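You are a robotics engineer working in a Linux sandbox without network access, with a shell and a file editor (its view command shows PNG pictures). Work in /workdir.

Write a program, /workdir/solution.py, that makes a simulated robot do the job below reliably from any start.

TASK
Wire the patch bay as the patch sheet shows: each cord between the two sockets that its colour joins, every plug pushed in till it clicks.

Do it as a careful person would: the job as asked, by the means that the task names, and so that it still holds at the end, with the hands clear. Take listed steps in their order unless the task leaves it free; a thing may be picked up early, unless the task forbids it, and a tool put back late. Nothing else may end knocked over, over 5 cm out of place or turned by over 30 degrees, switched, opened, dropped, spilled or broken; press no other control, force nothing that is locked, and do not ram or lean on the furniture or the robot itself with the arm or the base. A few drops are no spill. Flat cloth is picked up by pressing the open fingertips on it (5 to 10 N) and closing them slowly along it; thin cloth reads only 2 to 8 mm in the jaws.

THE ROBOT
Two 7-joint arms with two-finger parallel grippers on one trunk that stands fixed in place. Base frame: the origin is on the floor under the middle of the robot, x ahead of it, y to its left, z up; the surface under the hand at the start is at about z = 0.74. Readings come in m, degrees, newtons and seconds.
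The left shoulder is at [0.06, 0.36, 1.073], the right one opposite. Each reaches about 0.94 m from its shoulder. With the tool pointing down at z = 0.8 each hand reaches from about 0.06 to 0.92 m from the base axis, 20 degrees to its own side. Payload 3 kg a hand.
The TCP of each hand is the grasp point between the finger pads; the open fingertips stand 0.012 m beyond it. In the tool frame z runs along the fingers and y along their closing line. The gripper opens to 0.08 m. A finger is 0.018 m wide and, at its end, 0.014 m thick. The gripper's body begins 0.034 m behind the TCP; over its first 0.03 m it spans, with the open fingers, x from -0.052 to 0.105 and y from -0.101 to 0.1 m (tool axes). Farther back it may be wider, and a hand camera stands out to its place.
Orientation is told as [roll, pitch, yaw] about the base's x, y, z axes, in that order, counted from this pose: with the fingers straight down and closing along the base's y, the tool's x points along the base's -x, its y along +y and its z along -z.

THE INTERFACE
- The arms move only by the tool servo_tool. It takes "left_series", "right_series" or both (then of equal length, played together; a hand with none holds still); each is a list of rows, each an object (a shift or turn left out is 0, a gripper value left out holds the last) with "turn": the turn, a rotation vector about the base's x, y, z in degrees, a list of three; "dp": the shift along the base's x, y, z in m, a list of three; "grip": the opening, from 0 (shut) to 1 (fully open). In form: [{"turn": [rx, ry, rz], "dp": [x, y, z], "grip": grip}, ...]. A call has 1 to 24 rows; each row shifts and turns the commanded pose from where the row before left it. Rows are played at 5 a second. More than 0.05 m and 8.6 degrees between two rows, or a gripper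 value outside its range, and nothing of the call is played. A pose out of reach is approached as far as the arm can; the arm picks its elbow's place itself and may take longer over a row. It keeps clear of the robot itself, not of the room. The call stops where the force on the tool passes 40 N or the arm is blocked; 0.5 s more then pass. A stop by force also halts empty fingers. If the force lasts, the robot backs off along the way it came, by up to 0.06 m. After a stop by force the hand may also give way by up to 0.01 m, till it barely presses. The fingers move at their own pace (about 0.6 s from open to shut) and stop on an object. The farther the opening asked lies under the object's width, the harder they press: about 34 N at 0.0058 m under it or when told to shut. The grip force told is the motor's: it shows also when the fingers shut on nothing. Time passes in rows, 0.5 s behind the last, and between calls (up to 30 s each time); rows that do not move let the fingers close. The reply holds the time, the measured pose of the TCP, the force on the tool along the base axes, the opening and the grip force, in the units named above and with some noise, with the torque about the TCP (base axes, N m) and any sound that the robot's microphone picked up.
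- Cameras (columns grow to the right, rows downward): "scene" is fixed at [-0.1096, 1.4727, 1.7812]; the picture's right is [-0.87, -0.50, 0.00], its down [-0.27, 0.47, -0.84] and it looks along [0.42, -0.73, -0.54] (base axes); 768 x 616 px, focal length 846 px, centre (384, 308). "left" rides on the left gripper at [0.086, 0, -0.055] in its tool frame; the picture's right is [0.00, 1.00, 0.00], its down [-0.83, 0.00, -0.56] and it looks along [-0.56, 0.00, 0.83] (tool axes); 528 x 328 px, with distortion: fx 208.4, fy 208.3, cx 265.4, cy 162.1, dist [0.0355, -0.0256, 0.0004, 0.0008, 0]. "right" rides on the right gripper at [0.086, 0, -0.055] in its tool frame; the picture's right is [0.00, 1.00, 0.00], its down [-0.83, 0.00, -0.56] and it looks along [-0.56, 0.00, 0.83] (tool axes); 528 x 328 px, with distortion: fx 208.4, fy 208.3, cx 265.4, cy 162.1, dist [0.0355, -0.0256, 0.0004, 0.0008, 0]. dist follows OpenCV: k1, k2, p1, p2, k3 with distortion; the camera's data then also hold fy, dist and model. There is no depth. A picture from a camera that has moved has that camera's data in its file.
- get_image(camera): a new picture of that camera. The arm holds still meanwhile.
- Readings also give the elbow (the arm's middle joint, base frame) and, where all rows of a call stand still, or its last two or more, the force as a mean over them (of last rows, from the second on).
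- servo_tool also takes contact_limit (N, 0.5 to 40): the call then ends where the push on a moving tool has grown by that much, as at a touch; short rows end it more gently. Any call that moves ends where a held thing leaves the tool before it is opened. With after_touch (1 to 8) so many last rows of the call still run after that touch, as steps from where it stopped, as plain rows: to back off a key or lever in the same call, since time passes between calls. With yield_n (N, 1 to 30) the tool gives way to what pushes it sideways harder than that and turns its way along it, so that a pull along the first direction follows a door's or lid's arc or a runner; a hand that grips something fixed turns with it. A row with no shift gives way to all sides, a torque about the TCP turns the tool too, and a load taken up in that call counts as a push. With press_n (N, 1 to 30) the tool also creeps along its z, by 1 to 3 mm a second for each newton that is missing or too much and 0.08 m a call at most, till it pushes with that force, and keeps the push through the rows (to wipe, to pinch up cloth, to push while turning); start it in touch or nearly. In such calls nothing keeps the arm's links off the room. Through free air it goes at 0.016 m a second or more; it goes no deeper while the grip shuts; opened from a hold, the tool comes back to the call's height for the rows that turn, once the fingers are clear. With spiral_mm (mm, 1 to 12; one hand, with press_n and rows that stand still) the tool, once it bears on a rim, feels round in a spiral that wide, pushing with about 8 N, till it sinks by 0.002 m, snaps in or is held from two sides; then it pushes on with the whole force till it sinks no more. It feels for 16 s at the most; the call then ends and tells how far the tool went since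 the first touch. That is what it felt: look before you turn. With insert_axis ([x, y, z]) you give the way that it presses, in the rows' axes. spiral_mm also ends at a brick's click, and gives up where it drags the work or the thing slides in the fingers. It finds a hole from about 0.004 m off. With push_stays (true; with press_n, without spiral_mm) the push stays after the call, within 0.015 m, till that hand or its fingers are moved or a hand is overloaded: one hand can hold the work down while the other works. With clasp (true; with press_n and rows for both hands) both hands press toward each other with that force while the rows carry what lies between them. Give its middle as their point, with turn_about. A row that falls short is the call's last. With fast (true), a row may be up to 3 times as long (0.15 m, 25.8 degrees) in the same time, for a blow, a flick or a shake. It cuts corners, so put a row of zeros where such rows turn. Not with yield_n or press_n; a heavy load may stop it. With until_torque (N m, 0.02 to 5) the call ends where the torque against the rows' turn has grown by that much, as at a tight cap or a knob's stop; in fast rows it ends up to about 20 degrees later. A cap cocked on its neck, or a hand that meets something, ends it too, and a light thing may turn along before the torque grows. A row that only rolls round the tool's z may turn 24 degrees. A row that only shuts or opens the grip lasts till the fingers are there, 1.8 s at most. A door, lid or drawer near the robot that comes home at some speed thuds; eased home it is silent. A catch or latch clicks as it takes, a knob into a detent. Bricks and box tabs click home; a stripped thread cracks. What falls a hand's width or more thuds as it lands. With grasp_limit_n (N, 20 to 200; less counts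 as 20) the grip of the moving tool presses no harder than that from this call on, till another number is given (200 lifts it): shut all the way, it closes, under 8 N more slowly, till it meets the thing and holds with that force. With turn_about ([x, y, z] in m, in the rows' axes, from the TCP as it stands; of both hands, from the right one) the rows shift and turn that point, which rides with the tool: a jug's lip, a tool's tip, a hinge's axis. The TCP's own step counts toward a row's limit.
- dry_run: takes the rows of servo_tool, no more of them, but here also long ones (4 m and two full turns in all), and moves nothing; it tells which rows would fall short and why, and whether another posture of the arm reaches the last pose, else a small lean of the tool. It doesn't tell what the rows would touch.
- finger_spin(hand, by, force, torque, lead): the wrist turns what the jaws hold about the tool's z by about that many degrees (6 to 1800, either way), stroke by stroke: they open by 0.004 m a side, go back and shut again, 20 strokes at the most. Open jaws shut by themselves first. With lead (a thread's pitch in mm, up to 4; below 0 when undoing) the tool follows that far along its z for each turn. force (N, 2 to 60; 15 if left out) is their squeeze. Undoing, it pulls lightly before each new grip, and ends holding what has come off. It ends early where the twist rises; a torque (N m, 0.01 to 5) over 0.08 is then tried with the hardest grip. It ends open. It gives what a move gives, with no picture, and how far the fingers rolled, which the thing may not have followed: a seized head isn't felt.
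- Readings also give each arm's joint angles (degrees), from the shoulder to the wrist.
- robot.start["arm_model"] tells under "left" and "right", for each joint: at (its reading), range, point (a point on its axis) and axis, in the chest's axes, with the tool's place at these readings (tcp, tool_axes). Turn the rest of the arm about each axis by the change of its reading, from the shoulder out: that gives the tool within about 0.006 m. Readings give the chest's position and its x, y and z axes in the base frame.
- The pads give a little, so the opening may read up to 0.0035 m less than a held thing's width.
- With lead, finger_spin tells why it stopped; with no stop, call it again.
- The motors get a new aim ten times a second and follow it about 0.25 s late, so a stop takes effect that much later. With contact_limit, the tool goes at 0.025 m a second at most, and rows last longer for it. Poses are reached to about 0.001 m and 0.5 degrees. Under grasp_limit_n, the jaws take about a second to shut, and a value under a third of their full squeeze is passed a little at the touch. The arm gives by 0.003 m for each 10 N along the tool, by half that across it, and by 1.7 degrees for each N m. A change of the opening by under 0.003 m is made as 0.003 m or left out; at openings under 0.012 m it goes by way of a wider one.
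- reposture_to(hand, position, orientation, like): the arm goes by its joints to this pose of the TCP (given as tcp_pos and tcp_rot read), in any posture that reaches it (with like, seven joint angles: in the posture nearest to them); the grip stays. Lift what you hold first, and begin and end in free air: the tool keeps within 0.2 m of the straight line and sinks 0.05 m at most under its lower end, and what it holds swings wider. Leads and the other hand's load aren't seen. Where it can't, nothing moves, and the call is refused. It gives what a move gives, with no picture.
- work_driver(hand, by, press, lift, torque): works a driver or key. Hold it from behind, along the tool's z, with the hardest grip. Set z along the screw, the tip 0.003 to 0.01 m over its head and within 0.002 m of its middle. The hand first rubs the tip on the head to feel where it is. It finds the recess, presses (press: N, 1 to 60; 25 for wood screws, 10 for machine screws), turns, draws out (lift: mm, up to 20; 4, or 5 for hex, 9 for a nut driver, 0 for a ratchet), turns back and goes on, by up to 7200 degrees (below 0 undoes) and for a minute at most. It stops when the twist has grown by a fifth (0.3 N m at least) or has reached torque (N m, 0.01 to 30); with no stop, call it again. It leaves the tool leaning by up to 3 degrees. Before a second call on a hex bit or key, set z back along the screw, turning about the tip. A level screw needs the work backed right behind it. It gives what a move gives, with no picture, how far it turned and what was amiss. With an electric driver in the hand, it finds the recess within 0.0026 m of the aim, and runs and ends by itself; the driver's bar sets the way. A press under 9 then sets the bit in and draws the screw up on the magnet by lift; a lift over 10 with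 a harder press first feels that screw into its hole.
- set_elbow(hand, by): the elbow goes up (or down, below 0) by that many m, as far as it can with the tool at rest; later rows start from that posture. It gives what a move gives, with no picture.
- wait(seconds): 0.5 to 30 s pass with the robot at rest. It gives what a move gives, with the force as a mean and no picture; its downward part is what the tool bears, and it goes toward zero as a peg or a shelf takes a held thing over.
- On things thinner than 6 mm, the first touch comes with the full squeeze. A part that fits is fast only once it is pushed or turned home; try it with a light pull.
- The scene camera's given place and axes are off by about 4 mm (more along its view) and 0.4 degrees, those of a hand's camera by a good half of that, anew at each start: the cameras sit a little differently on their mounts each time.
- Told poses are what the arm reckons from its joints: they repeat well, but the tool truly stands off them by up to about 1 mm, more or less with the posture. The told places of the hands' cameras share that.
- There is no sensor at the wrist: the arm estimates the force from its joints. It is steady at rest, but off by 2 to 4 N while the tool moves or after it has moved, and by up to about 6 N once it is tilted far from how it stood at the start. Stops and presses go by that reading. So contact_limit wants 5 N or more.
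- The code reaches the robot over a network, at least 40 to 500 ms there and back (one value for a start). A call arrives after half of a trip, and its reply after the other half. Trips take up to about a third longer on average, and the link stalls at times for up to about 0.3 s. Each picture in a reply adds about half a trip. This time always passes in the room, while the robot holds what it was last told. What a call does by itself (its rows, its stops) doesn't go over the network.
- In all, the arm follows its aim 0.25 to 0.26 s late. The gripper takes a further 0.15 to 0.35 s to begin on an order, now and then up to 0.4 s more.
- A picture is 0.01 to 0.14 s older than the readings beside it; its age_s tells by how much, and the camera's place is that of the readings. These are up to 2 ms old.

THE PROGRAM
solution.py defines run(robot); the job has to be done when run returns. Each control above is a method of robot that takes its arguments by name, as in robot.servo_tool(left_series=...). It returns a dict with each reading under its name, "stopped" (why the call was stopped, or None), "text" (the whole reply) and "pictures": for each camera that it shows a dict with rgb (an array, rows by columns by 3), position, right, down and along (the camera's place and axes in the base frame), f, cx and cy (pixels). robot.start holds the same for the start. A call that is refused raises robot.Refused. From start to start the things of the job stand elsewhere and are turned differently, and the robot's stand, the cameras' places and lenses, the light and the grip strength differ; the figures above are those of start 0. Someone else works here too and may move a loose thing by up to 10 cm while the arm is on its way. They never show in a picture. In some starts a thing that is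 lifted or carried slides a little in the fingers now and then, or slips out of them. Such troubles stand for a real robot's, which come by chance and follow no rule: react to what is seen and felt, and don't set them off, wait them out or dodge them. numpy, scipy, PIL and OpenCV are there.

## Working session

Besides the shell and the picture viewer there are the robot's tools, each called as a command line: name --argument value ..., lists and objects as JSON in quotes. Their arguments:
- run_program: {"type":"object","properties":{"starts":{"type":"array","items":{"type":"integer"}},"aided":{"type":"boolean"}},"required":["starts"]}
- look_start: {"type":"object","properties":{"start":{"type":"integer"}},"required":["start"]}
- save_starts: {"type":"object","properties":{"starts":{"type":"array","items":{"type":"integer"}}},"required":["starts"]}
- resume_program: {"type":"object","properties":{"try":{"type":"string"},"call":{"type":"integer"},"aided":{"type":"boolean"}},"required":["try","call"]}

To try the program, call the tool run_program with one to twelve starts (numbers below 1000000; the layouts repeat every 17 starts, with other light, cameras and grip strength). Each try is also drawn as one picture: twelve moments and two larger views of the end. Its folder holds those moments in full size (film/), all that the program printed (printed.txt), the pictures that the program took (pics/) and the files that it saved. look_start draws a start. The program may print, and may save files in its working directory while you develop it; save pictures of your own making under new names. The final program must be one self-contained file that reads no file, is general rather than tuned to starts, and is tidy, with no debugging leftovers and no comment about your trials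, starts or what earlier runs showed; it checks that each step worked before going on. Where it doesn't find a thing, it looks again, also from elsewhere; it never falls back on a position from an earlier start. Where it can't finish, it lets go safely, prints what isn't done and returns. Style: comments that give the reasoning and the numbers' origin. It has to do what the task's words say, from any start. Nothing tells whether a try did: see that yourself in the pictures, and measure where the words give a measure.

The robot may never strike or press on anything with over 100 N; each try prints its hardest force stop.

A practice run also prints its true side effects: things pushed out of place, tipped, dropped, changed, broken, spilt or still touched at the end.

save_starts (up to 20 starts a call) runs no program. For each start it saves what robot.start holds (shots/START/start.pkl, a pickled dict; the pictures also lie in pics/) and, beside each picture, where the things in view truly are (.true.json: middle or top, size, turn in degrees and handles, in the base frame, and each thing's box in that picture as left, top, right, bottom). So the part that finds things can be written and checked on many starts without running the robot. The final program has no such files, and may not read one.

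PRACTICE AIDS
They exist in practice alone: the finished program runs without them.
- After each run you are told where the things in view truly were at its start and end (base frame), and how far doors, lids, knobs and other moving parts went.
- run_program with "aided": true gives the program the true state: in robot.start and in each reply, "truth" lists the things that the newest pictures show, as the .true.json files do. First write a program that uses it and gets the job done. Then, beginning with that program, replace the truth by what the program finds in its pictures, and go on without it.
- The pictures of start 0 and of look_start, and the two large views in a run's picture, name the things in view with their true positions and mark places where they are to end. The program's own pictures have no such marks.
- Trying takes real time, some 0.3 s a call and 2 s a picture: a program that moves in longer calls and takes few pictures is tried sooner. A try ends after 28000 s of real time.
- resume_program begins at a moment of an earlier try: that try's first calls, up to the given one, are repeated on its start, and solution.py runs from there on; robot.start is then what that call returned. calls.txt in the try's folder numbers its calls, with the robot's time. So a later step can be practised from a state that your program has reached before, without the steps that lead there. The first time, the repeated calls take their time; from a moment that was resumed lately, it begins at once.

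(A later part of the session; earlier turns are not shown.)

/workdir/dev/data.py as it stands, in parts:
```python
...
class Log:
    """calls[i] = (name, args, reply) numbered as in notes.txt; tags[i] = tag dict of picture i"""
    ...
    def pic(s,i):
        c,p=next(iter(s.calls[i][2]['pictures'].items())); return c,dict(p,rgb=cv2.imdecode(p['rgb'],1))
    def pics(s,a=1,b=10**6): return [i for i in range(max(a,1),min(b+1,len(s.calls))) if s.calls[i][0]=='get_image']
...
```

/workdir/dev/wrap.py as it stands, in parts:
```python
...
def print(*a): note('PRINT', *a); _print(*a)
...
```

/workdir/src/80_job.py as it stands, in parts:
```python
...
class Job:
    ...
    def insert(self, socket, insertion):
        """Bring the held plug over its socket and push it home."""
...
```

```bash
cd /workdir && cat src/80_job.py
```

```text
# ---------------------------------------------------------------------------
# The job
# ---------------------------------------------------------------------------

EYE_HEIGHT = 1.12             # of a camera that looks down on the cords, its fingers at the free height
HANG_HEIGHT = 1.16            # TCP height at which a cord's free plug hangs clear of the bay
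HELD_WIDTH = (0.0105, 0.0155)  # the jaws on a barrel: 0.014 less the pads' give
REGRASP_COST = 6              # what laying a cord down and taking it again is worth avoiding


class Job:
    def __init__(self, robot):
        self.rig = Rig(robot)
        self.bay = self.sheet = self.wiring = None
        self.seated = {}          # socket: colour
        self.last_seen = {}       # colour: where to look first for its loose plugs
        self.clutter = {}         # colour: points of that cord when it was last in view
        self.held = None          # (hand, the plug in the tool frame)

    # -- Looking --------------------------------------------------------------

    def survey(self):
        """Find the bay, calibrate the cameras on it, read the sheet and see where the cords lie."""
        rig = self.rig
        sides = {hand: [rig.look_from(hand, [0.56, 0.42 * s, EYE_HEIGHT], 30)] for hand, s in SIDE.items()}
        for hand, s in SIDE.items():
            sides[hand].append(rig.look_from(hand, [0.56, 0.18 * s, EYE_HEIGHT], 20))
        views = [view for pair in sides.values() for view in pair]
        readings = []
        for attempt, (hand, s) in itertools.product(range(3), SIDE.items()):
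            rough = find_bay(views)
            x, y = rough.origin[:2] if rough else (0.65, 0.1 * s * attempt)
            rig.park(rig.other(hand))
            x -= 0.04 * attempt
            views.append(rig.look_from(hand, [x - 0.03, y + 0.14 * s, 1.09], 0, yaw=-70 * s))
            views.append(rig.look_from(hand, [x - 0.04, y + 0.02 * s, 1.09], 15, yaw=-20 * s))
            if len(readings) < 2:
                readings.append(rig.look_from(hand, [x - 0.06, y + 0.04 * s * attempt, 1.16], -20))
            if hand == "right" and rough and (fit := fit_bay(rough, views)):
                self.bay, rig.mounts = fit
                break
        else:
            raise Setback("the patch bay was not found")
        self.read_wiring(readings)
        for pair in sides.values():
            for view in pair:
                add_evidence(view, self.bay, self.sheet)
            self.take_stock(pair)

    def read_wiring(self, views):
        """Two pictures have to agree on the wiring."""
        found = []
        shifts = iter([(0, 0.12), (0, -0.12), (-0.08, 0), (0.05, 0.05), (-0.08, 0.25), (-0.08, -0.25)])
        while True:
            if views:
                view = views.pop()
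                view.remount(self.rig.mounts[view.hand])
            elif shift := next(shifts, None):
                camera = np.r_[self.bay.origin[:2] + shift - [0.06, 0], 1.16]
                view = self.rig.look_from(self.clear_for(camera), camera, -25)
            else:
                raise Setback("the patch sheet could not be read")
            if reading := read_sheet(view):
                if reading[1] in found:
                    self.sheet, self.wiring = reading
                    return
                found.append(reading[1])

    def clear_for(self, point, hand=None):
        """The hand for work at a point; the other one gets out of its way."""
        hand = hand or ("left" if point[1] > 0 else "right")
        self.rig.park(self.rig.other(hand))
        return hand

    def take_stock(self, views):
        """The loose plugs and the cords that the views show."""
        loose = []
        for colour in self.wiring:
            plugs = [p for p in find_plugs(views, colour) if not any(self.sits_in(p, s) for s in self.seated)]
            plugs = plugs[:2 - list(self.seated.values()).count(colour)]
            if plugs:
                self.last_seen[colour] = np.mean([p.middle for p in plugs if p.score > plugs[0].score - 0.3], 0)
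            loose += plugs
        cords = trace_cords(*views[:2])
        for colour, points in cords.items():
            if any(p.colour == colour for p in loose):
                self.clutter[colour] = points
        return Room(self.bay, self.sheet, self.seated, loose, cords)

    def sits_in(self, plug, socket):
        return np.linalg.norm(plug.middle - self.bay.socket(socket) - SHOULDER * UP) < 0.015

    def look_at(self, point, hand=None):
        """Two pictures from above, 0.16 m apart and askew, so that cords along x and along y both get a depth."""
        hand = self.clear_for(point, hand)
        views = []
        for dx, dy in ((-0.08, -0.065), (0.01, 0.065)):
            camera = np.array([np.clip(point[0], 0.44, 0.64) + dx, point[1] + dy * SIDE[hand], EYE_HEIGHT])
            # The camera looks 34 degrees ahead of the fingers; the point should show a little over the middle.
            ahead = np.degrees(np.arctan2(point[0] - camera[0], EYE_HEIGHT - TABLE))
            views.append(self.rig.look_from(hand, camera, np.clip(26 - ahead, 0, 30)))
            add_evidence(views[-1], self.bay, self.sheet)
        return views

    def locate(self, colour, hand=None):
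        """(views, room, loose plugs of that colour): first where they were last seen, then all over the table."""
        x, y, _ = self.bay.origin
        search = [(x - 0.1, y + 0.1), (x - 0.1, y - 0.1), (0.5, 0.4), (0.5, -0.4), (0.7, 0.45), (0.7, -0.45),
                  (0.38, 0.1), (0.38, -0.1), (x + 0.08, y)]
        places = ([self.last_seen[colour]] if colour in self.last_seen else []) + [np.array(p) for p in search]
        for place in places:
            for _ in range(2):
                views = self.look_at(place, hand if place is places[0] else None)
                room = self.take_stock(views)
                plugs = [p for p in room.loose if p.colour == colour]
                if any(p.score > 0.55 for p in plugs):
                    return views, room, [p for p in plugs if p.score > 0.55]
                if not plugs:
                    break
                place = plugs[0].middle + [0.03, 0.02, 0]     # a doubtful match: look again, a little from the side
        raise Setback(f"no loose {colour} plug was found")

    # -- Deciding -------------------------------------------------------------

    def partner(self, colour, socket):
        return next(s for s in self.wiring[colour] if s != socket)

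    def untwisted(self, grasp, socket, plugs):
        """A cost for insertion poses that would twist the cord, which is set in a U between its plugs."""
        plug = grasp.plug
        partner = self.partner(plug.colour, socket)
        others = [p for p in plugs if p is not plug]
        if partner in self.seated or not others:
            return lambda poses: 0.5 * ((poses[:, 3] - grasp.pose[3]) / 90) ** 2
        bend = unit(np.cross(np.cross(plug.pin, others[0].middle - plug.middle), plug.pin)) @ tool_axes(grasp.pose[3:])
        wanted = unit(self.bay.socket(partner) - self.bay.socket(socket) - 0.05 * self.bay.axes[:, 0])
        return lambda poses: 1 - tool_axes(poses[:, 3:]) @ bend @ wanted

    def best_hand(self, room, colour, socket):
        """The insertion that is easiest with a plug in the usual hold."""
        return cheapest(plan_insertion(room, hand, arm, usual_hold(colour), self.bay.socket(socket))
                        for hand, arm in self.rig.arms.items())

    def choose(self, room, plugs, socket, may_regrasp):
        """A grasp with its insertion, or without one if the cord had better be laid down and taken again."""
        grasps = [grasp for plug in plugs for hand, arm in self.rig.arms.items()
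                  for grasp in plan_grasps(room, hand, arm, plug)]
        options = []
        for grasp in grasps:
            if grasp.slant < 65:
                preference = self.untwisted(grasp, socket, plugs)
                insertion = plan_insertion(room, grasp.hand, self.rig.arms[grasp.hand], in_hand(grasp.pose, grasp.plug),
                                           self.bay.socket(socket), preference)
                if insertion:
                    options.append(Plan(grasp.hand, grasp.pose, grasp.cost + insertion.cost, grasp=grasp, insertion=insertion))
        ideal = self.best_hand(room, plugs[0].colour, socket)
        if ideal and (may_regrasp or not options):
            options += [Plan(g.hand, g.pose, g.cost + ideal.cost + REGRASP_COST + abs(g.slant - 90) / 50, grasp=g,
                             insertion=None) for g in grasps]
        if not (choice := cheapest(options)):
            raise Setback(f"there is no room to take a {plugs[0].colour} plug")
        return choice.grasp, choice.insertion

    # -- Handling -------------------------------------------------------------

    def pick(self, grasp, views, room):
        """Take a plug, after a last look from close by."""
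        rig, hand = self.rig, self.clear_for(None, grasp.hand)
        rig.travel(hand, shifted(grasp.pose, STAND_OFF * grasp.out), opening=grasp.opening, step=0.035)
        close = rig.picture(hand)
        add_evidence(close, self.bay, self.sheet)
        plug = settle(views + [close], grasp.plug, 0.0015, 0.05)
        match = outline_score([close], plug.colour, plug.middle[None], plug.pin[None])[0]
        note("close", hand, match, plug.score, plug.middle - grasp.plug.middle, angle_between(plug.pin, grasp.plug.pin))
        if match < 0.5:
            raise Setback(f"the {plug.colour} plug is no longer where it was")
        grasp = cheapest(g for g in plan_grasps(room, hand, rig.arms[hand], plug)
                         if g.slant == grasp.slant and rig.miss(hand, shifted(g.pose, STAND_OFF * g.out)) < 0.035)
        if not grasp:
            raise Setback(f"there is no room to take the {plug.colour} plug")
        rig.move(hand, shifted(grasp.pose, 0.03 * grasp.out), within=0.0012, step=0.015, opening=grasp.opening)
        stopped = rig.servo(hand, [grasp.pose], step=0.005, contact_limit=TOUCH)
        note("down", stopped, rig.pose(hand) - grasp.pose)
        if rig.miss(hand, grasp.pose) > 0.0035:
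            raise Setback(f"the fingers met something above the {plug.colour} plug")
        rig.set_opening(hand, 0)
        held = in_hand(rig.pose(hand), plug)
        held.middle[1], held.pin = 0, unit(held.pin * [1, 0, 1])      # closing centres it and lines it up
        self.held = hand, held
        self.check_grip()
        snap(rig, hand, "grasped", held)
        rig.move(hand, shifted(grasp.pose, 0.03 * grasp.out + 0.02 * UP), step=0.012)
        self.check_grip()
        return grasp

    def check_grip(self):
        hand, held = self.held
        if not HELD_WIDTH[0] < self.rig.width(hand) < HELD_WIDTH[1]:
            raise Setback(f"the {hand} hand has no {held.colour} plug (jaws at {self.rig.width(hand):.3f} m)")

    def carry(self, *way, step=0.03, **options):
        hand, held = self.held
        self.last_seen[held.colour] = way[-1][:3]
        try:
            self.rig.move(hand, *way, step=step, **options)
        except Setback:
            self.last_seen[held.colour] = self.rig.pose(hand)[:3]
            raise
        self.check_grip()

    def hang_over(self, point, yaw):
        """Lift the whole cord off the table and bring it over a point, passing in front of the bay."""
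        hand, held = self.held
        here = self.rig.pose(hand)
        pitch = np.clip(45 - slant_of(held), 0, 25)
        front = min(here[0], self.bay.origin[0] - 0.19)
        self.carry(np.r_[here[:2], 0.95, here[3], (here[4] + pitch) / 2, 0],
                   np.r_[(here[0] + front) / 2, here[1], HANG_HEIGHT, here[3], pitch, 0],
                   np.r_[front, here[1], HANG_HEIGHT, here[3], pitch, 0],
                   np.r_[point[:2], HANG_HEIGHT, yaw, pitch, 0], within=0.02)
        return pitch

    def lay_down(self, room, receiver, keep_front_free=False):
        """Lay the held plug on a free part of the table, where `receiver` can take it slanted."""
        rig, (hand, held) = self.rig, self.held
        anchors = [self.bay.socket(s) for s, colour in self.seated.items() if colour == held.colour]
        busy = {c for c in self.wiring if c == held.colour or list(self.seated.values()).count(c) == 2}
        clutter = np.concatenate([np.zeros((0, 3))] + [p for c, p in self.clutter.items() if c not in busy])

        def extra(middles, pins):
            if anchors:           # the cord is 0.37 m long and pulls a plug back that is laid much further off
                away = middles - anchors[0]
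                return 100 * np.maximum(np.linalg.norm(away, axis=1) - 0.22, 0) + 3 * (1 - (unit(away) * pins).sum(1))
            aside = np.abs(middles[:, 1] - self.bay.origin[1])
            return 30 * np.maximum(0.3 - aside, 0) if keep_front_free else 3 * aside

        rest = plan_rest(room, rig.arms, hand, held, receiver, clutter, extra)
        if not rest:
            raise Setback(f"there is no place to lay the {held.colour} cord")
        note("rest", rest.middle, rest.pin, rest.cost)
        above = shifted(rest.pose, 0.03 * UP)
        if anchors:
            self.carry(np.r_[rig.pose(hand)[:2], 0.89, rig.pose(hand)[3:]], np.r_[rest.pose[:2], 0.89, rest.pose[3:]], above)
        else:
            # The free plug lands first and topples; the rest of the cord is drawn out from it.
            landing = rest.middle - 0.16 * rest.pin
            pitch = self.hang_over(landing, rest.pose[3])
            self.carry(np.r_[landing[:2], 1.04, rest.pose[3], pitch, 0], shifted(rest.pose, 0.12 * UP), above)
        rig.servo(hand, [rest.pose], step=0.005, contact_limit=TOUCH)
        self.last_seen[held.colour] = rest.middle
        self.release(UP)

    def release(self, away):
        rig, (hand, _) = self.rig, self.held
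        rig.set_opening(hand, OPENINGS[0])
        self.held = None
        rig.servo(hand, [shifted(rig.pose(hand), 0.06 * away)], step=0.015)

    def insert(self, socket, insertion):
        """Bring the held plug over its socket and push it home."""
        rig, (hand, held) = self.rig, self.held
        mouth, yaw = self.bay.socket(socket), insertion.pose[3]
        seated = holding(held, mouth + SHOULDER * UP, yaw, 0)
        lean = -turn(UP, yaw)[:, 0]                           # from the socket towards the wrist
        pin_length = TIP - SHOULDER
        hover = shifted(seated, (pin_length + 0.012) * UP)
        beside = shifted(seated, 0.085 * UP + 0.04 * lean)
        if self.partner(held.colour, socket) in self.seated:
            here = rig.pose(hand)
            self.carry(np.r_[here[:2], 0.87, here[3:]], beside, step=0.02)
        else:
            # The free plug is set down in front of the bay, where the hand can get at it afterwards.
            landing = np.array([max(self.bay.origin[0] - 0.2, 0.38), (mouth + 0.1 * lean)[1]])
            pitch = self.hang_over(landing, yaw)
            self.carry(np.r_[landing, 1.04, yaw, pitch - 10, 0], beside)
            self.last_seen[held.colour] = np.r_[self.bay.origin[0] - 0.1, landing[1], LYING]
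        looked_for = self.last_seen[held.colour]
        self.carry(hover, step=0.012, within=0.0007)
        self.last_seen[held.colour] = looked_for
        snap(rig, hand, "hover", held)
        rig.sounds = ""
        for _ in range(3):
            stopped = rig.servo(hand, [shifted(seated, -0.002 * UP)], step=0.004, contact_limit=TOUCH)
            note("in", stopped, rig.pose(hand) - seated, rig.sounds, rig.reading[hand + "_wrist_force"])
            rig.call("servo_tool", **{hand + "_series": [{}] * 2}, press_n=22, spiral_mm=5, insert_axis=[0, 0, -1])
            note("press", rig.reading["stopped"], rig.pose(hand) - seated, rig.sounds, rig.reading[hand + "_wrist_force"])
            if "snap" in rig.sounds:
                break
            rig.servo(hand, [hover], step=0.005)
        else:
            raise Setback(f"the {held.colour} plug did not go in")
        snap(rig, hand, "seated", held)
        self.seated[socket] = held.colour
        self.release(-tool_axes(rig.pose(hand)[3:])[:, 2])
        rig.rise(hand, FREE_HEIGHT)
        rig.unwind(hand)

    def recover(self):
        """After a setback: nothing in the hands, and both of them up."""
        rig = self.rig
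        if self.held:
            hand, held = self.held
            if HELD_WIDTH[0] < rig.width(hand) < HELD_WIDTH[1]:
                rig.servo(hand, [shifted(rig.pose(hand), 0.04 * UP)], step=0.01)
                self.lay_down(Room(self.bay, self.sheet, self.seated, [], {}), hand)
            else:
                self.release(UP)
        for hand in SIDE:
            if rig.pose(hand)[2] < 0.9:
                rig.servo(hand, [shifted(rig.pose(hand), 0.04 * UP)], step=0.01)
            rig.rise(hand, FREE_HEIGHT)
            rig.unwind(hand)

    def move_aside(self, colour):
        """Take a cord off the one that is wanted."""
        views, room, plugs = self.locate(colour)
        grasp = cheapest(g for plug in plugs for hand, arm in self.rig.arms.items()
                         for g in plan_grasps(room, hand, arm, plug) if g.slant > 65)
        if not grasp:
            raise Setback(f"the {colour} cord can't be moved aside")
        self.pick(grasp, views, room)
        self.lay_down(room, grasp.hand, keep_front_free=True)

    def connect(self, colour, socket):
        regrasps, moved, hand = 0, set(), None
        for _ in range(8):
            try:
                views, room, plugs = self.locate(colour, hand)
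                grasp, insertion = self.choose(room, plugs, socket, may_regrasp=regrasps < 2)
                note("plan", colour, socket, [(p.middle, p.pin, p.score) for p in plugs], grasp.hand, grasp.pose, grasp.slant,
                     grasp.opening, grasp.cost, grasp.blocker, insertion and (insertion.pose[3], insertion.cost))
                if grasp.blocker not in (None, colour, *moved, *self.seated.values()):
                    moved.add(grasp.blocker)
                    self.move_aside(grasp.blocker)
                    continue
                self.pick(grasp, views, room)
                if insertion:
                    self.insert(socket, insertion)
                    return True
                regrasps += 1
                hand = self.best_hand(room, colour, socket).hand
                self.lay_down(room, hand)
            except Setback as setback:
                print(f"Trying again: {setback}.")
                hand = None
                self.recover()
        return False

    def wire(self):
        for colour, socket in working_order(self.wiring):
            if socket not in self.seated:
                self.connect(colour, socket)


def run(robot):
    job = Job(robot)
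    try:
        job.survey()
        job.wire()
    except Setback as setback:
        print(f"Stopped: {setback}.")
    for hand in SIDE:
        job.rig.park(hand)
```

```bash
cd /workdir && cat src/30_bay.py src/35_sheet.py; cat dev/data.py dev/n.sh dev/lv.py; ls runs; ls dev
```

```text
# ---------------------------------------------------------------------------
# The patch bay, and the cameras' mounts
# ---------------------------------------------------------------------------

BACK, FRONT = 0, 1            # rows; a socket is (row, column), column 0 at the robot's left
COLUMNS = 8
PITCH, ROW_GAP = 0.043, 0.056                 # socket spacing, measured in pictures like all sizes here
BAY_HALF = np.array([0.066, 0.185])           # half depth and half length of the case
BAY_TOP = TABLE + 0.048
LABEL_BAND = (0.044, 0.060)                   # distance of the cream label strips from the middle line
SOCKETS = list(itertools.product((BACK, FRONT), range(COLUMNS)))


class Frame:
    """A level frame: x points away from the robot, y to its left."""

    def __init__(self, x, y, z, yaw):
        self.origin, self.yaw, self.axes = np.array([x, y, z]), yaw, turn(UP, yaw)

    def world(self, local):
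        return self.origin + np.asarray(local, float) @ self.axes.T

    def local(self, points):
        return (np.asarray(points, float) - self.origin) @ self.axes


class Bay(Frame):
    """The origin is the middle of the top face."""

    def socket(self, socket):
        row, column = socket
        return self.world([(0.5 - row) * ROW_GAP, ((COLUMNS - 1) / 2 - column) * PITCH, 0])


def from_above(view, image, xs, ys, z):
    return view.look_up(image, grid(xs, ys, [z])[:, :, 0])


def find_bay(views):
    """Rough pose: a black case with two cream strips, matched in the pictures as seen from above."""
    step = 0.002
    xs, ys = np.arange(0.35, 0.95, step), np.arange(-0.45, 0.45, step)
    total, weight = 0, 1e-6
    for view in views:
        grey = view.rgb.mean(2)
        seen = from_above(view, view.free, xs, ys, BAY_TOP)
        table = np.median(grey[view.free > 0])
        total += seen * np.clip(from_above(view, grey, xs, ys, BAY_TOP) / table - 0.75, -0.25, 0.25) * 4
        weight += seen
    light = (total / np.maximum(weight, 1)).astype(np.float32)
    best = (0, None)
    patch = grid(np.arange(-90, 91) * step, np.arange(-110, 111) * step, [0])[:, :, 0]
    for yaw in np.arange(-35, 35.1, 1.0):
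        x, y = np.abs(patch @ turn(UP, yaw)).transpose(2, 0, 1)[:2]
        strips = (x > LABEL_BAND[0]) & (x < LABEL_BAND[1]) & (y < COLUMNS * PITCH / 2)
        case = (x < BAY_HALF[0]) & (y < BAY_HALF[1])
        rim = (x < BAY_HALF[0]) & (y < BAY_HALF[1] + 0.03) & ~case
        template = (strips * 2.0 - case + rim).astype(np.float32)
        score = cv2.filter2D(light, -1, template / np.abs(template).sum(), borderType=cv2.BORDER_CONSTANT)
        i, j = np.unravel_index(score.argmax(), score.shape)
        best = max(best, (score[i, j], Bay(xs[i], ys[j], BAY_TOP, yaw)), key=lambda b: b[0])
    return best[1] if best[0] > 0.4 else None


def find_socket(view, near, reach):
    """Pixel of the empty socket (a bright ring round a dark hole) within `reach` of a point, or None."""
    step, half = 0.0004, 28
    if (view.place - near)[2] < 0.45 * np.linalg.norm(view.place - near):
        return None                                               # too flat a view to centre a ring in
    span = np.arange(-half - round(reach / step), half + round(reach / step) + 1) * step
    xs, ys = near[0] + span, near[1] + span
    if from_above(view, view.free, xs[::6], ys[::6], near[2]).mean() < 0.97:
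        return None
    grey = from_above(view, view.rgb.mean(2), xs, ys, near[2])
    dark = np.percentile(grey, 35)
    # The metal shines on one side only; clipping keeps that from pulling the centre.
    ring = np.clip((grey - dark) / (0.9 * dark + 5), -0.3, 1).astype(np.float32)
    radius = np.linalg.norm(grid(*[np.arange(-half, half + 1) * step] * 2), axis=2)
    template = cv2.GaussianBlur(((radius < 0.0076) - 1.3 * (radius < 0.0033)).astype(np.float32), (0, 0), 2)
    score = cv2.matchTemplate(ring, template, cv2.TM_CCOEFF_NORMED)
    i, j = np.unravel_index(score.argmax(), score.shape)
    if score[i, j] < 0.7 or min(i, j) == 0 or max(i, j) == len(score) - 1:
        return None
    di, dj = [(a - c) / (2 * (a - 2 * b + c)) for a, b, c in (score[i - 1:i + 2, j], score[i, j - 1:j + 2])]
    return view.project([xs[half + i] + di * step, ys[half + j] + dj * step, near[2]])


PAD_MIDDLE = np.array([-0.0021, 0.046, 0.003])   # what the centroid of an open pad's outline stands for


def find_pads(view):
    """[(base-frame point, pixel)] of the open hand's black pads, where they stand against a light ground."""
    grey = cv2.GaussianBlur(view.rgb.mean(2), (0, 0), 0.7)
    found = []
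    for sign in (1, -1):
        point = view.tcp + view.tool @ (PAD_MIDDLE * [1, sign, 1])
        u, v = np.round(view.project(point)).astype(int)
        patch = grey[v - 42:v + 43, u - 36:u + 37]
        pad = np.percentile(patch[32:53, 29:44], 75)
        labels, _ = ndimage.label(ndimage.binary_opening(patch < 1.5 * pad, iterations=2))
        blob = labels == labels[42, 36]
        if 1450 < blob.sum() < 2150 and not (blob[[0, -1]].any() or blob[:, [0, -1]].any()):
            found.append((point, np.array(ndimage.center_of_mass(blob))[::-1] + [u - 36, v - 42]))
    return found


def fit_bay(bay, views):
    """Fit the bay and both cameras' mounts to the sockets and pads seen. Returns (bay, mounts) or None."""
    pads = [find_pads(view) for view in views]
    start = np.r_[bay.origin, bay.yaw, np.zeros(12)]
    # The cameras sit about 2 mm (more along the view) and 0.25 degrees off their told poses.
    prior = np.r_[1, 1, 0.001, 100, np.tile([0.002, 0.002, 0.004, 0.004, 0.004, 0.004], 2)]

    def unpack(x):
        mounts = {"left": x[4:10], "right": x[10:]}
        for view in views:
            view.remount(mounts[view.hand])
        return Bay(*x[:4]), mounts

    def misfit(x):
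        trial, _ = unpack(x)
        errors = [(x - start) / prior]
        for view, sockets, marks in zip(views, seen, pads):
            pairs = [(trial.socket(s), pixel) for s, pixel in sockets] + marks
            if pairs:
                points, pixels = map(np.array, zip(*pairs))
                errors.append((view.project(points) - pixels).ravel() / 0.8)
        return np.concatenate(errors)

    x = start
    for reach in (0.009, 0.004):
        bay, _ = unpack(x)
        seen = [[(s, pixel) for s in SOCKETS if (pixel := find_socket(view, bay.socket(s), reach)) is not None]
                for view in views]
        x = optimize.least_squares(misfit, x, x_scale=np.minimum(prior, 1), loss="soft_l1").x
    # Both end columns have to be seen, or the fit could sit a whole column off.
    columns = {s[1] for sockets in seen for s, _ in sockets}
    if len(columns) < COLUMNS or sum(map(len, seen)) < 24:
        return None
    fit_bay.debug = seen, pads, misfit(x)[16:]
    return unpack(x)


# ---------------------------------------------------------------------------
# Colours, and the patch sheet
# ---------------------------------------------------------------------------

# Hue, its tolerance (degrees) and saturation of the cords, once the picture is balanced to grey.
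HUES = {"red": (2, 9, 0.62), "orange": (22, 10, 0.74), "yellow": (48, 13, 0.74),
        "green": (131, 35, 0.5), "blue": (224, 30, 0.59)}
COLOURS = [*HUES, "white"]


def balanced(view):
    """The picture divided by the table's grey: table, wall and case are all near neutral."""
    seen = view.rgb[view.free > 0][::7]
    return view.rgb / np.median(seen[seen.mean(1) > 0.5 * np.percentile(seen.mean(1), 80)], 0)


def colour_shares(rgb):
    """{colour: how much of each pixel it covers, 0 to 1} for a balanced picture; "grey" is the lack of any hue."""
    hue = cv2.cvtColor(cv2.GaussianBlur(rgb, (0, 0), 0.7), cv2.COLOR_RGB2HSV)[..., 0]
    value = rgb.max(2)
    saturation = (value - rgb.min(2)) / np.maximum(value, 0.2 + 0.5 * value)     # damps the grain in the dark
    shares = {"grey": np.clip(3 - saturation / 0.08, 0, 1)}
    for colour, (middle, width, full) in HUES.items():
        off = np.abs((hue - middle + 180) % 360 - 180)
        shares[colour] = np.clip(3.5 - 3 * off / width, 0, 1) * np.clip((saturation / full - 0.2) / 0.6, 0, 1)
    return shares


PANEL_HALF = (0.195, 0.112)                   # the sheet's dark panel: half width, half height
DOT_PITCH, DOT_GAP = 0.048, 0.12              # the dots on it that stand for the sockets
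SHEET_HALF_WIDTH, SHEET_SPAN = 0.21, (-0.14, 0.17)    # the whole sheet, from the panel's middle
SHEET_HEIGHT, SHEET_LEAN = TABLE + 0.122, 30


class Sheet(Frame):
    """The origin is the panel's middle; z runs up the leaning face and x into it."""

    def __init__(self, x, y, z, yaw, lean):
        super().__init__(x, y, z, yaw)
        self.axes = self.axes @ turn([0, 1, 0], lean)

    def dot(self, socket):
        row, column = socket
        return self.world([0, ((COLUMNS - 1) / 2 - column) * DOT_PITCH, (0.5 - row) * DOT_GAP])


def dark_quadrilaterals(view):
    """Corner pixels (upper left, upper right, lower left, lower right) of large dark shapes."""
    grey = balanced(view).mean(2)
    for level in (0.75, 0.65, 0.85):
        dark = ((grey < level) & (view.free > 0)).astype(np.uint8)
        for outline in cv2.findContours(dark, cv2.RETR_LIST, cv2.CHAIN_APPROX_SIMPLE)[0]:
            hull = cv2.convexHull(outline)
            corners = cv2.approxPolyDP(hull, 0.02 * cv2.arcLength(hull, True), True)[:, 0]
            if len(corners) == 4 and cv2.contourArea(corners) > 5000:
                rays = view.rays(corners)
                top_first = np.argsort(-rays[:, 2] / np.abs(rays[:, 0]))
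                order = [i for pair in top_first.reshape(2, 2) for i in sorted(pair, key=lambda i: -rays[i, 1])]
                yield corners[order]


def read_dots(view, sheet):
    """{colour: its two sockets}, or None unless every dot is clearly a colour or an empty ring."""
    rgb = balanced(view)
    shares = colour_shares(rgb)
    grey = rgb.mean(2)
    paper = np.median(view.look_up(grey, sheet.world([(0, y, -PANEL_HALF[1] - 0.01) for y in (-0.1, 0, 0.1)])))
    disc = grid([0], [-0.002, 0, 0.002], [-0.002, 0, 0.002]).reshape(-1, 3) @ sheet.axes.T
    wiring = {}
    for socket in SOCKETS:
        points = sheet.dot(socket) + disc
        if view.look_up(view.free, points).min() < 1:
            return None
        colour = max(HUES, key=lambda c: view.look_up(shares[c], points).mean())
        if view.look_up(shares[colour], points).mean() < 0.5:
            # A white dot is filled, an unused socket's ring has a black middle.
            colour = "white" if view.look_up(grey, points).min() > 0.7 * paper else None
        if colour:
            wiring.setdefault(colour, []).append(socket)
    return wiring if len(wiring) > 1 and all(len(ends) == 2 for ends in wiring.values()) else None


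def read_sheet(view):
    """(sheet, wiring) from one picture, or None."""
    model = np.array([(0, y * PANEL_HALF[0], z * PANEL_HALF[1]) for z in (1, -1) for y in (1, -1)])
    for corners in dark_quadrilaterals(view):
        def misfit(x):
            errors = (view.project(Sheet(*x).world(model)) - corners).ravel()
            return np.r_[errors, (x[2] - SHEET_HEIGHT) / 0.003, x[4] - SHEET_LEAN]

        fit = optimize.least_squares(misfit, [*view.at_height(corners.mean(0), SHEET_HEIGHT), 0, SHEET_LEAN],
                                     x_scale=[0.01, 0.01, 0.01, 1, 1])
        if np.abs(fit.fun).max() < 2.5 and (wiring := read_dots(view, Sheet(*fit.x))):
            return Sheet(*fit.x), wiring
    return None
import pickle,glob,os,sys
import numpy as np, cv2
np.set_printoptions(precision=4,suppress=True,linewidth=170)
def source(upto='99'):
    g={}
    exec(compile(''.join(open(f).read() for f in sorted(glob.glob('/workdir/src/*.py')) if os.path.basename(f)[:2]<=upto),'sol','exec'),g); return g
from scipy.spatial.transform import Rotation
def survey(s,G):
    d=glob.glob(f'/workdir/runs/00[67]_start{s}')[0]; out=[]
    st=pickle.load(open(f'/workdir/shots/{s}/start.pkl','rb'))
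    for f in sorted(glob.glob(d+'/shot*.pkl')):
        p=pickle.load(open(f,'rb')); h=p['cam']
        v0=G['View'](st['pictures'][h],h,st,np.zeros(6)); v=G['View'](p,h,st,np.zeros(6))
        T=v.axes.T@v0.axes@v0.tool; t=v.place+v.axes.T@v0.axes@(v0.tcp-v0.place)
        rd={h+'_tcp_pos':t,h+'_tcp_rot':Rotation.from_matrix(T@G['FINGERS_DOWN']).as_euler('xyz',degrees=True),h+'_gripper_width':0.08}
        v=G['View'](p,h,rd,np.zeros(6)); v.tag=p['tag']; v.truth=p['read']['truth']; out.append(v)
    return out
def save(name,rgb): cv2.imwrite('/workdir/v/'+name+'.png',np.clip(rgb,0,255).astype(np.uint8)[:,:,::-1])
def tile(ims,cols):
    ims=list(ims)
    while len(ims)%cols: ims.append(np.zeros_like(ims[0]))
    return np.vstack([np.hstack(ims[i:i+cols]) for i in range(0,len(ims),cols)])
class Log:
    """calls[i] = (name, args, reply) numbered as in notes.txt; tags[i] = tag dict of picture i"""
    def __init__(s,run):
        s.dir=glob.glob(f'/workdir/runs/{run}*')[0]; s.calls=[]; s.tags={}
        with open(s.dir+'/log.pkl','rb') as f:
            while True:
                try: c=pickle.load(f)
                except Exception: break
                if c[0]=='tag': s.tags[len(s.calls)-1]=c[1]
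                else: s.calls.append(c)
    def pic(s,i):
        c,p=next(iter(s.calls[i][2]['pictures'].items())); return c,dict(p,rgb=cv2.imdecode(p['rgb'],1))
    def pics(s,a=1,b=10**6): return [i for i in range(max(a,1),min(b+1,len(s.calls))) if s.calls[i][0]=='get_image']
    def reading(s,i):
        while 'left_tcp_pos' not in s.calls[i][2]: i-=1
        return s.calls[i][2]
    def view(s,i,G,mounts=None):
        c,p=s.pic(i); return G['View'](p,c,s.reading(i),mounts[c] if mounts else np.zeros(6))
    def job(s,G):
        """replay the survey"""
        class Fake:
            start=s.calls[0][2]; Refused=KeyError; n=0
            def __getattr__(f,name):
                def call(**k):
                    f.n+=1; nm,a,r=s.calls[f.n]
                    assert nm==name,(f.n,nm,name)
                    return dict(r,pictures={c:dict(p,rgb=cv2.imdecode(p['rgb'],1)) for c,p in r['pictures'].items()})
                return call
            def tag(f,*a): pass
        j=G['Job'](Fake()); j.survey(); return j
#!/bin/bash
# n.sh run [from] [count]: condensed notes
grep -v "stop/sound.*force on the tool changed" /workdir/runs/$1*/notes.txt | sed -E 's/stopped in row [0-9]+ \((left|right) hand\): //; s/the force on the tool changed by as much as was asked; the commanded pose now lies on the row.s line, as far along as the tool got/TOUCH/; s/it sank and bears again, or is held from two sides; the commanded pose is now the measured one/SANK/; s/; the commanded pose is now the measured one//; s/(0\.[0-9]{3})[0-9]/\1/g; s/ -?0\.000/ 0/g; s/\b0\.([0-9])/.\1/g; s/true-mine mm //' | awk -v a=${2:-0} '{n=substr($1,2)+0; if (n>=a) print}' | grep -vE "${4:-XXXX}" | head -${3:-60} | cut -c1-230
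# lv.py run i,j,k|a-b cols [scale]
from data import *
L=Log(sys.argv[1]); idx=[]
for t in sys.argv[2].split(','):
    idx+=L.pics(*map(int,t.split('-'))) if '-' in t else [min(L.pics(),key=lambda i:abs(i-int(t)+0.1))]
k=float(sys.argv[4]) if len(sys.argv)>4 else 1; ims=[]
for i in idx:
    c,p=L.pic(i); im=p['rgb']
    if c=='scene':
        q=(np.array([0.62,L.reading(i)['left_tcp_pos'][1]*0+float(os.environ.get('Y',0)),0.85])-p['position']); u=p['cx']+p['f']*q@p['right']/(q@p['along']); v=p['cy']+p['f']*q@p['down']/(q@p['along'])
        z=p['f']/(q@p['along'])*0.75/528
        im=cv2.warpAffine(im,np.array([[z,0,u-264*z],[0,z,v-164*z]]),(528,328),flags=cv2.WARP_INVERSE_MAP|cv2.INTER_CUBIC)
    im=np.clip(im*(135/np.percentile(im,60)),0,255).astype(np.uint8) if np.percentile(im,60)<110 and np.percentile(im,60)>60 else im
    im=cv2.resize(im,None,fx=k,fy=k,interpolation=cv2.INTER_CUBIC if k>1 else cv2.INTER_AREA)
    cv2.putText(im,f"{i} {c} {L.tags.get(i,{}).get('tag','')}",(5,18),0,0.6,(255,255,0),2); ims.append(im)
save('m',tile(ims,int(sys.argv[3])))
002_start16
003_start16
004_start16
005_start1
006_start0
006_start1
006_start2
006_start3
006_start4
006_start5
006_start6
006_start7
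006_start8
007_start10
007_start11
007_start12
007_start13
007_start14
007_start15
007_start16
007_start9
008_start3
009_start11
009_start16
009_start5
build.sh
camu.py
cases9.pkl
data.py
e1.py
e2.py
e3.py
e4.py
e5.py
e6.py
fits.pkl
lib0.py
lv.py
mkcases.py
mont.py
n.sh
o1.py
t1.py
t10.py
t11.py
t12.py
t13.py
t2.py
t3.py
t4.py
t5.py
t6.py
t7.py
t8.py
t9.py
wrap.py
z1.py
z2.py
z3.py
```

View /workdir/start0/pics/000_scene.png

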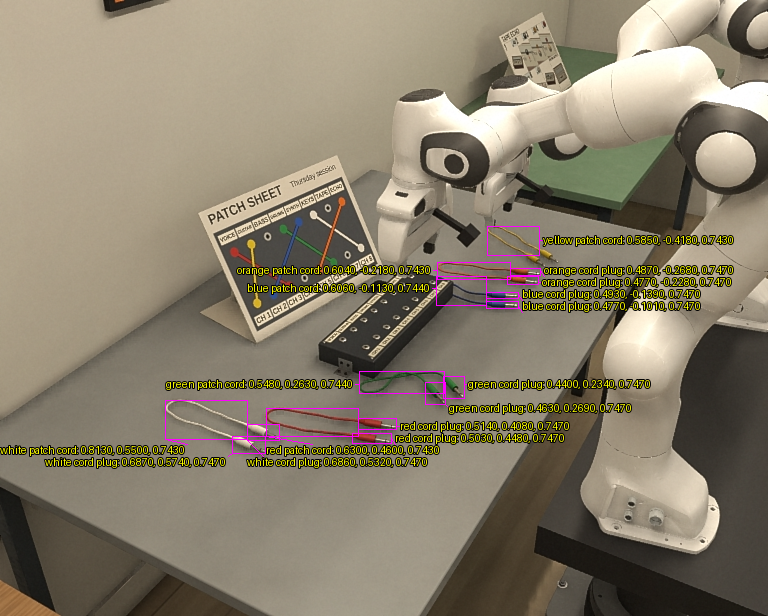

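```bash
cd /workdir && ls runs/009_start5 runs/009_start5/film | head -40; bash dev/n.sh 009_start5 0 70 "^#[0-9]+ t[0-9]+ (down|grasped|in |close)"
```

```text
runs/009_start5:
calls.txt
film
film.png
log.pkl
notes.txt
pics
printed.txt
solution.py

runs/009_start5/film:
00_0s.png
01_53s.png
02_98s.png
03_152s.png
04_244s.png
05_346s.png
06_482s.png
07_629s.png
08_776s.png
09_859s.png
10_1022s.png
11_1213s.png
#30 t53 plan green (0, 3) (([.509 .282 .747], [-.996 -.089 0], .762), ([.512 .240 .747], [-.996 -.087 0], .755)) left [.519 .283 .755 5.1 40.0 0] 50 .028 3.65 green (-128, 2.38)
#42 t80 hover [ 1.1  1.5 -2.5] tool [ 3.1 -.1  .2] tilt 1 mine 0 w .013 q (22, 60, -11, 63, 54, 88, -130)
#45 t92 press SANK [.000 0 0 -1.6 -2.1 .800] snap (1.1, -1.7, 2.6)
#46 t92 seated [ .5  1.9 -.7] tool [ 1.6 -.8 -1. ] tilt 1 mine 2 w .013 q (20, 65, -8, 58, 54, 87, -132)
#57 t111 plan blue (0, 4) (([.442 -.209 .747], [-.997 -.070 0], .8), ([.445 -.251 .747], [-.996 -.079 0], .795)) right [.453 -.209 .755 4.0 46.0 0] 44 .028 2.44 None (135, 1.92)
#70 t138 hover [-3.2  2.3 -.5] tool [-2.4  .6  3.2] tilt 1 mine 0 w .013 q (15, 60, 6, 60, 34, 85, -127)
#73 t151 press SANK [.004 -.001 -.001 0 -2.6 .900] snap (-2.8, -2.8, 3.3)
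#74 t151 seated [-2.8  2.7  1.6] tool [-3.8  .1  1.8] tilt 1 mine 3 w .013 q (13, 69, 8, 51, 33, 87, -127)
#85 t170 plan green (1, 5) (([.589 .210 .747], [.053 .998 0], .845)) left [.589 .207 .755 -93.1 -20.0 0] 110 .028 2.29 None None
#93 t190 rest [.460 .050 .747] [-.000 1.0 0] 7.79
#103 t214 plan green (1, 5) (([.462 .051 .747], [-.705 .708 0], .844)) left [.469 .044 .755 -45.1 46.0 0] 44 .028 2.92 None (-22.5, 2.58)
#116 t243 hover [-.2  1.5 -1.6] tool [1.7 1.3 .6] tilt 1 mine 0 w .012 q (25, 39, 9, 102, -112, 11, 116)
#119 t257 press SANK [.001 0 0 .300 -2.2 -.200] snap (-.2, -1.7, .6)
#120 t257 seated [-1.3  .9 -.1] tool [ 1.1  .3 -1.1] tilt 1 mine 2 w .013 q (12, 46, 25, 101, -125, 21, 119)
#130 t272 plan blue (1, 1) (([.642 .285 .751], [-.336 .926 -.171], .805)) left [.647 .278 .762 -81.0 28.7 -16.9] 50 .028 3.98 blue (-112, 2.12)
#141 t295 hover [-.5 -0.  -.9] tool [ .6 -.4  .7] tilt 1 mine 0 w .013 q (-23, 46, 40, 103, 26, 54, -121)
#144 t307 press SANK [.000 .001 -.001 -1.1 -4.0 2.3] snap (.4, -.8, -.6)
#145 t307 seated [-.2  1.1  1.1] tool [-.4 -.6 -1.5] tilt 1 mine 4 w .013 q (-24, 53, 40, 102, 27, 52, -126)
#155 t323 plan white (0, 5) (([.475 .351 .747], [-.995 -.097 0], .778), ([.471 .393 .747], [-.995 -.091 0], .728)) left [.482 .394 .755 5.3 33.0 0] 57 .028 1.7 None None
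#162 t336 rest [.380 0 .747] [-.500 -.866 0] 2.12
#173 t364 plan white (0, 5) (([.379 -.006 .747], [-.219 -.975 0], .879), ([.519 .192 .747], [-.996 -.078 0], .747)) left [.522 .192 .752 4.5 0 0] 90 .028 .0035 None None
#176 t374 PRINT Trying again: the white plug is no longer where it was.
#182 t384 plan white (0, 5) (([.379 -.007 .747], [-.211 -.977 0], .884), ([.523 .192 .752], [-.895 -.127 .427], .606)) right [.382 .003 .755 77.8 46.0 0] 44 .028 3.92 white (128, 3.84)
#185 t394 PRINT Trying again: the white plug is no longer where it was.
#192 t411 plan white (0, 5) (([.379 -.007 .747], [-.210 -.977 0], .86), ([.522 .192 .751], [-.942 -.129 .307], .669)) right [.382 .003 .755 77.8 46.0 0] 44 .028 3.22 white (128, 3.84)
#195 t424 PRINT Trying again: the white plug is no longer where it was.
#202 t438 plan white (0, 5) (([.379 -.006 .747], [-.202 -.979 0], .869), ([.520 .193 .747], [-.995 -.097 0], .626)) right [.381 .004 .755 78.3 46.0 0] 44 .028 4.13 white (128, 3.84)
#206 t451 PRINT Trying again: the white plug is no longer where it was.
#213 t466 plan white (0, 5) (([.379 -.006 .747], [-.216 -.976 0], .837), ([.520 .193 .747], [-.995 -.093 0], .644)) right [.382 .004 .755 77.5 49.5 0] 40.5 .028 4.19 None (135, 2.72)
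#216 t477 PRINT Trying again: the white plug is no longer where it was.
#223 t491 plan white (0, 5) (([.379 -.006 .747], [-.206 -.978 0], .846), ([.519 .193 .747], [-.997 -.070 0], .602)) right [.381 .003 .755 78.1 46.0 0] 44 .028 3.22 white (128, 3.84)
#226 t503 PRINT Trying again: the white plug is no longer where it was.
#233 t518 plan white (0, 5) (([.379 -.007 .747], [-.210 -.977 0], .853), ([.520 .193 .747], [-.997 -.068 0], .655)) right [.382 .003 .755 77.9 46.0 0] 44 .028 3.52 white (128, 3.84)
#236 t530 PRINT Trying again: the white plug is no longer where it was.
#245 t548 plan white (1, 7) (([.379 -.007 .747], [-.208 -.978 0], .856), ([.522 .192 .750], [-.954 -.117 .274], .699)) right [.381 .003 .755 78.0 40.0 0] 50 .028 2.88 white (135, 1.91)
#249 t562 PRINT Trying again: the white plug is no longer where it was.
#256 t578 plan white (1, 7) (([.379 -.007 .747], [-.211 -.977 0], .876), ([.522 .192 .750], [-.957 -.125 .261], .691)) right [.381 .003 .755 77.8 40.0 0] 50 .028 2.88 white (135, 1.91)
#259 t589 PRINT Trying again: the white plug is no longer where it was.
#266 t603 plan white (1, 7) (([.379 -.006 .747], [-.213 -.976 0], .835), ([.519 .193 .747], [-.997 -.070 0], .624)) right [.382 .003 .755 77.7 46.0 0] 44 .028 3.92 white (135, 1.27)
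#269 t614 PRINT Trying again: the white plug is no longer where it was.
#276 t628 plan white (1, 7) (([.379 -.007 .747], [-.212 -.977 0], .866), ([.520 .193 .747], [-.996 -.087 0], .63)) right [.382 .003 .755 77.7 40.0 0] 50 .028 3.58 white (135, 1.89)
#279 t640 PRINT Trying again: the white plug is no longer where it was.
#288 t657 plan white (1, 7) (([.380 -.006 .747], [-.202 -.979 0], .895), ([.522 .192 .750], [-.955 -.118 .270], .628)) right [.382 .004 .755 78.3 46.0 0] 44 .028 3.73 white (135, 1.29)
#292 t671 PRINT Trying again: the white plug is no longer where it was.
#299 t687 plan white (1, 7) (([.379 -.006 .747], [-.211 -.977 0], .867), ([.523 .192 .752], [-.868 -.180 .462], .563)) right [.382 .003 .755 77.8 46.0 0] 44 .028 3.85 white (135, 1.31)
#302 t698 PRINT Trying again: the white plug is no longer where it was.
#308 t709 plan white (1, 7) (([.379 -.007 .747], [-.209 -.977 0], .882), ([.519 .192 .747], [-.996 -.089 0], .761)) right [.381 .003 .755 77.9 40.0 0] 50 .028 1.48 None (135, 1.89)
#310 t716 PRINT Trying again: the white plug is no longer where it was.
#317 t731 plan white (1, 7) (([.379 -.006 .747], [-.210 -.977 0], .867), ([.522 .193 .747], [-.997 -.070 0], .616)) right [.382 .004 .755 77.8 46.0 0] 44 .028 3.25 None (135, 1.27)
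#320 t743 PRINT Trying again: the white plug is no longer where it was.
#328 t757 plan yellow (0, 1) (([.477 -.408 .747], [-.976 -.214 0], .782), ([.485 -.449 .747], [-.977 -.212 0], .773)) right [.496 -.446 .755 12.2 46.0 0] 44 .028 3.45 yellow (120, 3.42)
#342 t787 hover  w .013 q (17, 65, 19, 56, 30, 67, -108)
#345 t799 press SANK [.001 0 .008 1.6 -1.0 -.900]  (-3.6, -2.1, 0)
#348 t813 press SANK [.001 0 -.001 -.400 -1.7 .800] snap (-2.5, -2.6, 1.7)
#349 t813 seated  w .013 q (17, 72, 21, 50, 28, 68, -108)
#358 t831 plan yellow (1, 0) (([.491 .127 .747], [-.861 -.508 0], .805)) left [.501 .133 .755 30.6 33.0 0] 57 .028 7.11 yellow (-75, 4.06)
#371 t858 hover [ 56.5 -42.7 -41.1] tool [ 3.9 43.8 69. ] tilt 1 mine 0 w .012 q (-58, 70, 66, 128, -18, 9, -76)
#374 t878 press None [-.000 .004 .024 -1.1 .013 -.200]  (-1.3, -1.5, 7.7)
#377 t900 press None [-.003 0 .016 .700 -.286 .800]  (2.4, -1.4, 6.2)
#380 t922 press None [-.005 .001 .009 3.1 -.286 -.100]  (.8, -.7, 5.6)
#381 t924 PRINT Trying again: the yellow plug did not go in.
#382 t926 rest [.460 .100 .747] [-.500 -.866 0] 8.58
#395 t952 plan yellow (1, 0) (([.475 .109 .747], [-.997 -.065 0], .657)) left [.486 .110 .755 3.8 33.0 0] 57 .028 4.21 yellow (-67.5, 3.88)
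#407 t975 hover [ 2.1 -5.2 -.8] tool [-2.4 -0.   5.1] tilt 2 mine 0 w .013 q (-54, 66, 66, 131, 4, -3, -89)
#410 t996 press None [-.003 -.006 .025 -.600 -.444 .900]  (5.7, -2.5, 9)
#413 t1007 press SANK [.001 .003 .015 3.6 -.644 -5.0]  (1.7, -.5, 2.3)
#416 t1021 press SANK [-.002 .005 -.004 -1.0 -4.1 1.2] snap (0, -2, -.8)
#417 t1021 seated [ 1.8 -4.1  4.5] tool [-6.1  .1  1.8] tilt 1 mine 4 w .013 q (-56, 78, 63, 129, -6, -4, -90)
#427 t1038 plan red (0, 0) (([.577 .363 .747], [-.992 .119 0], .729), ([.582 .341 .747], [-.971 .237 0], .707)) left [.592 .338 .755 -13.7 40.0 0] 50 .028 19.6 red (-135, 4.1)
#441 t1069 hover [-3.5 -2.1 -2. ] tool [-1.  -1.   4.3] tilt 4 mine 0 w .012 q (4, 58, 4, 65, 34, 92, -136)
```

```bash
cd /workdir && python - <<'E'
import sys; sys.path.insert(0,'dev')
from data import *
L=Log('009_start5')
print([(i,L.pic(i)[0][0],L.tags.get(i,{}).get('tag','')) for i in L.pics(28,170)])
E
Y=0.0 python dev/lv.py 009_start5 43,47,56,71,75,84,117,121,129,142,146,154 3
```

```text
[(28, 'l', ''), (30, 'l', ''), (32, 'l', ''), (36, 'l', 'grasped'), (42, 'l', 'hover'), (43, 's', 'hover'), (46, 'l', 'seated'), (47, 's', 'seated'), (55, 'r', ''), (57, 'r', ''), (59, 'r', ''), (63, 'r', 'grasped'), (70, 'r', 'hover'), (71, 's', 'hover'), (74, 'r', 'seated'), (75, 's', 'seated'), (83, 'r', ''), (85, 'r', ''), (88, 'l', ''), (92, 'l', 'grasped'), (101, 'r', ''), (103, 'r', ''), (106, 'l', ''), (110, 'l', 'grasped'), (116, 'l', 'hover'), (117, 's', 'hover'), (120, 'l', 'seated'), (121, 's', 'seated'), (128, 'l', ''), (130, 'l', ''), (132, 'l', ''), (136, 'l', 'grasped'), (141, 'l', 'hover'), (142, 's', 'hover'), (145, 'l', 'seated'), (146, 's', 'seated'), (153, 'l', ''), (155, 'l', ''), (157, 'l', ''), (161, 'l', 'grasped')]
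```

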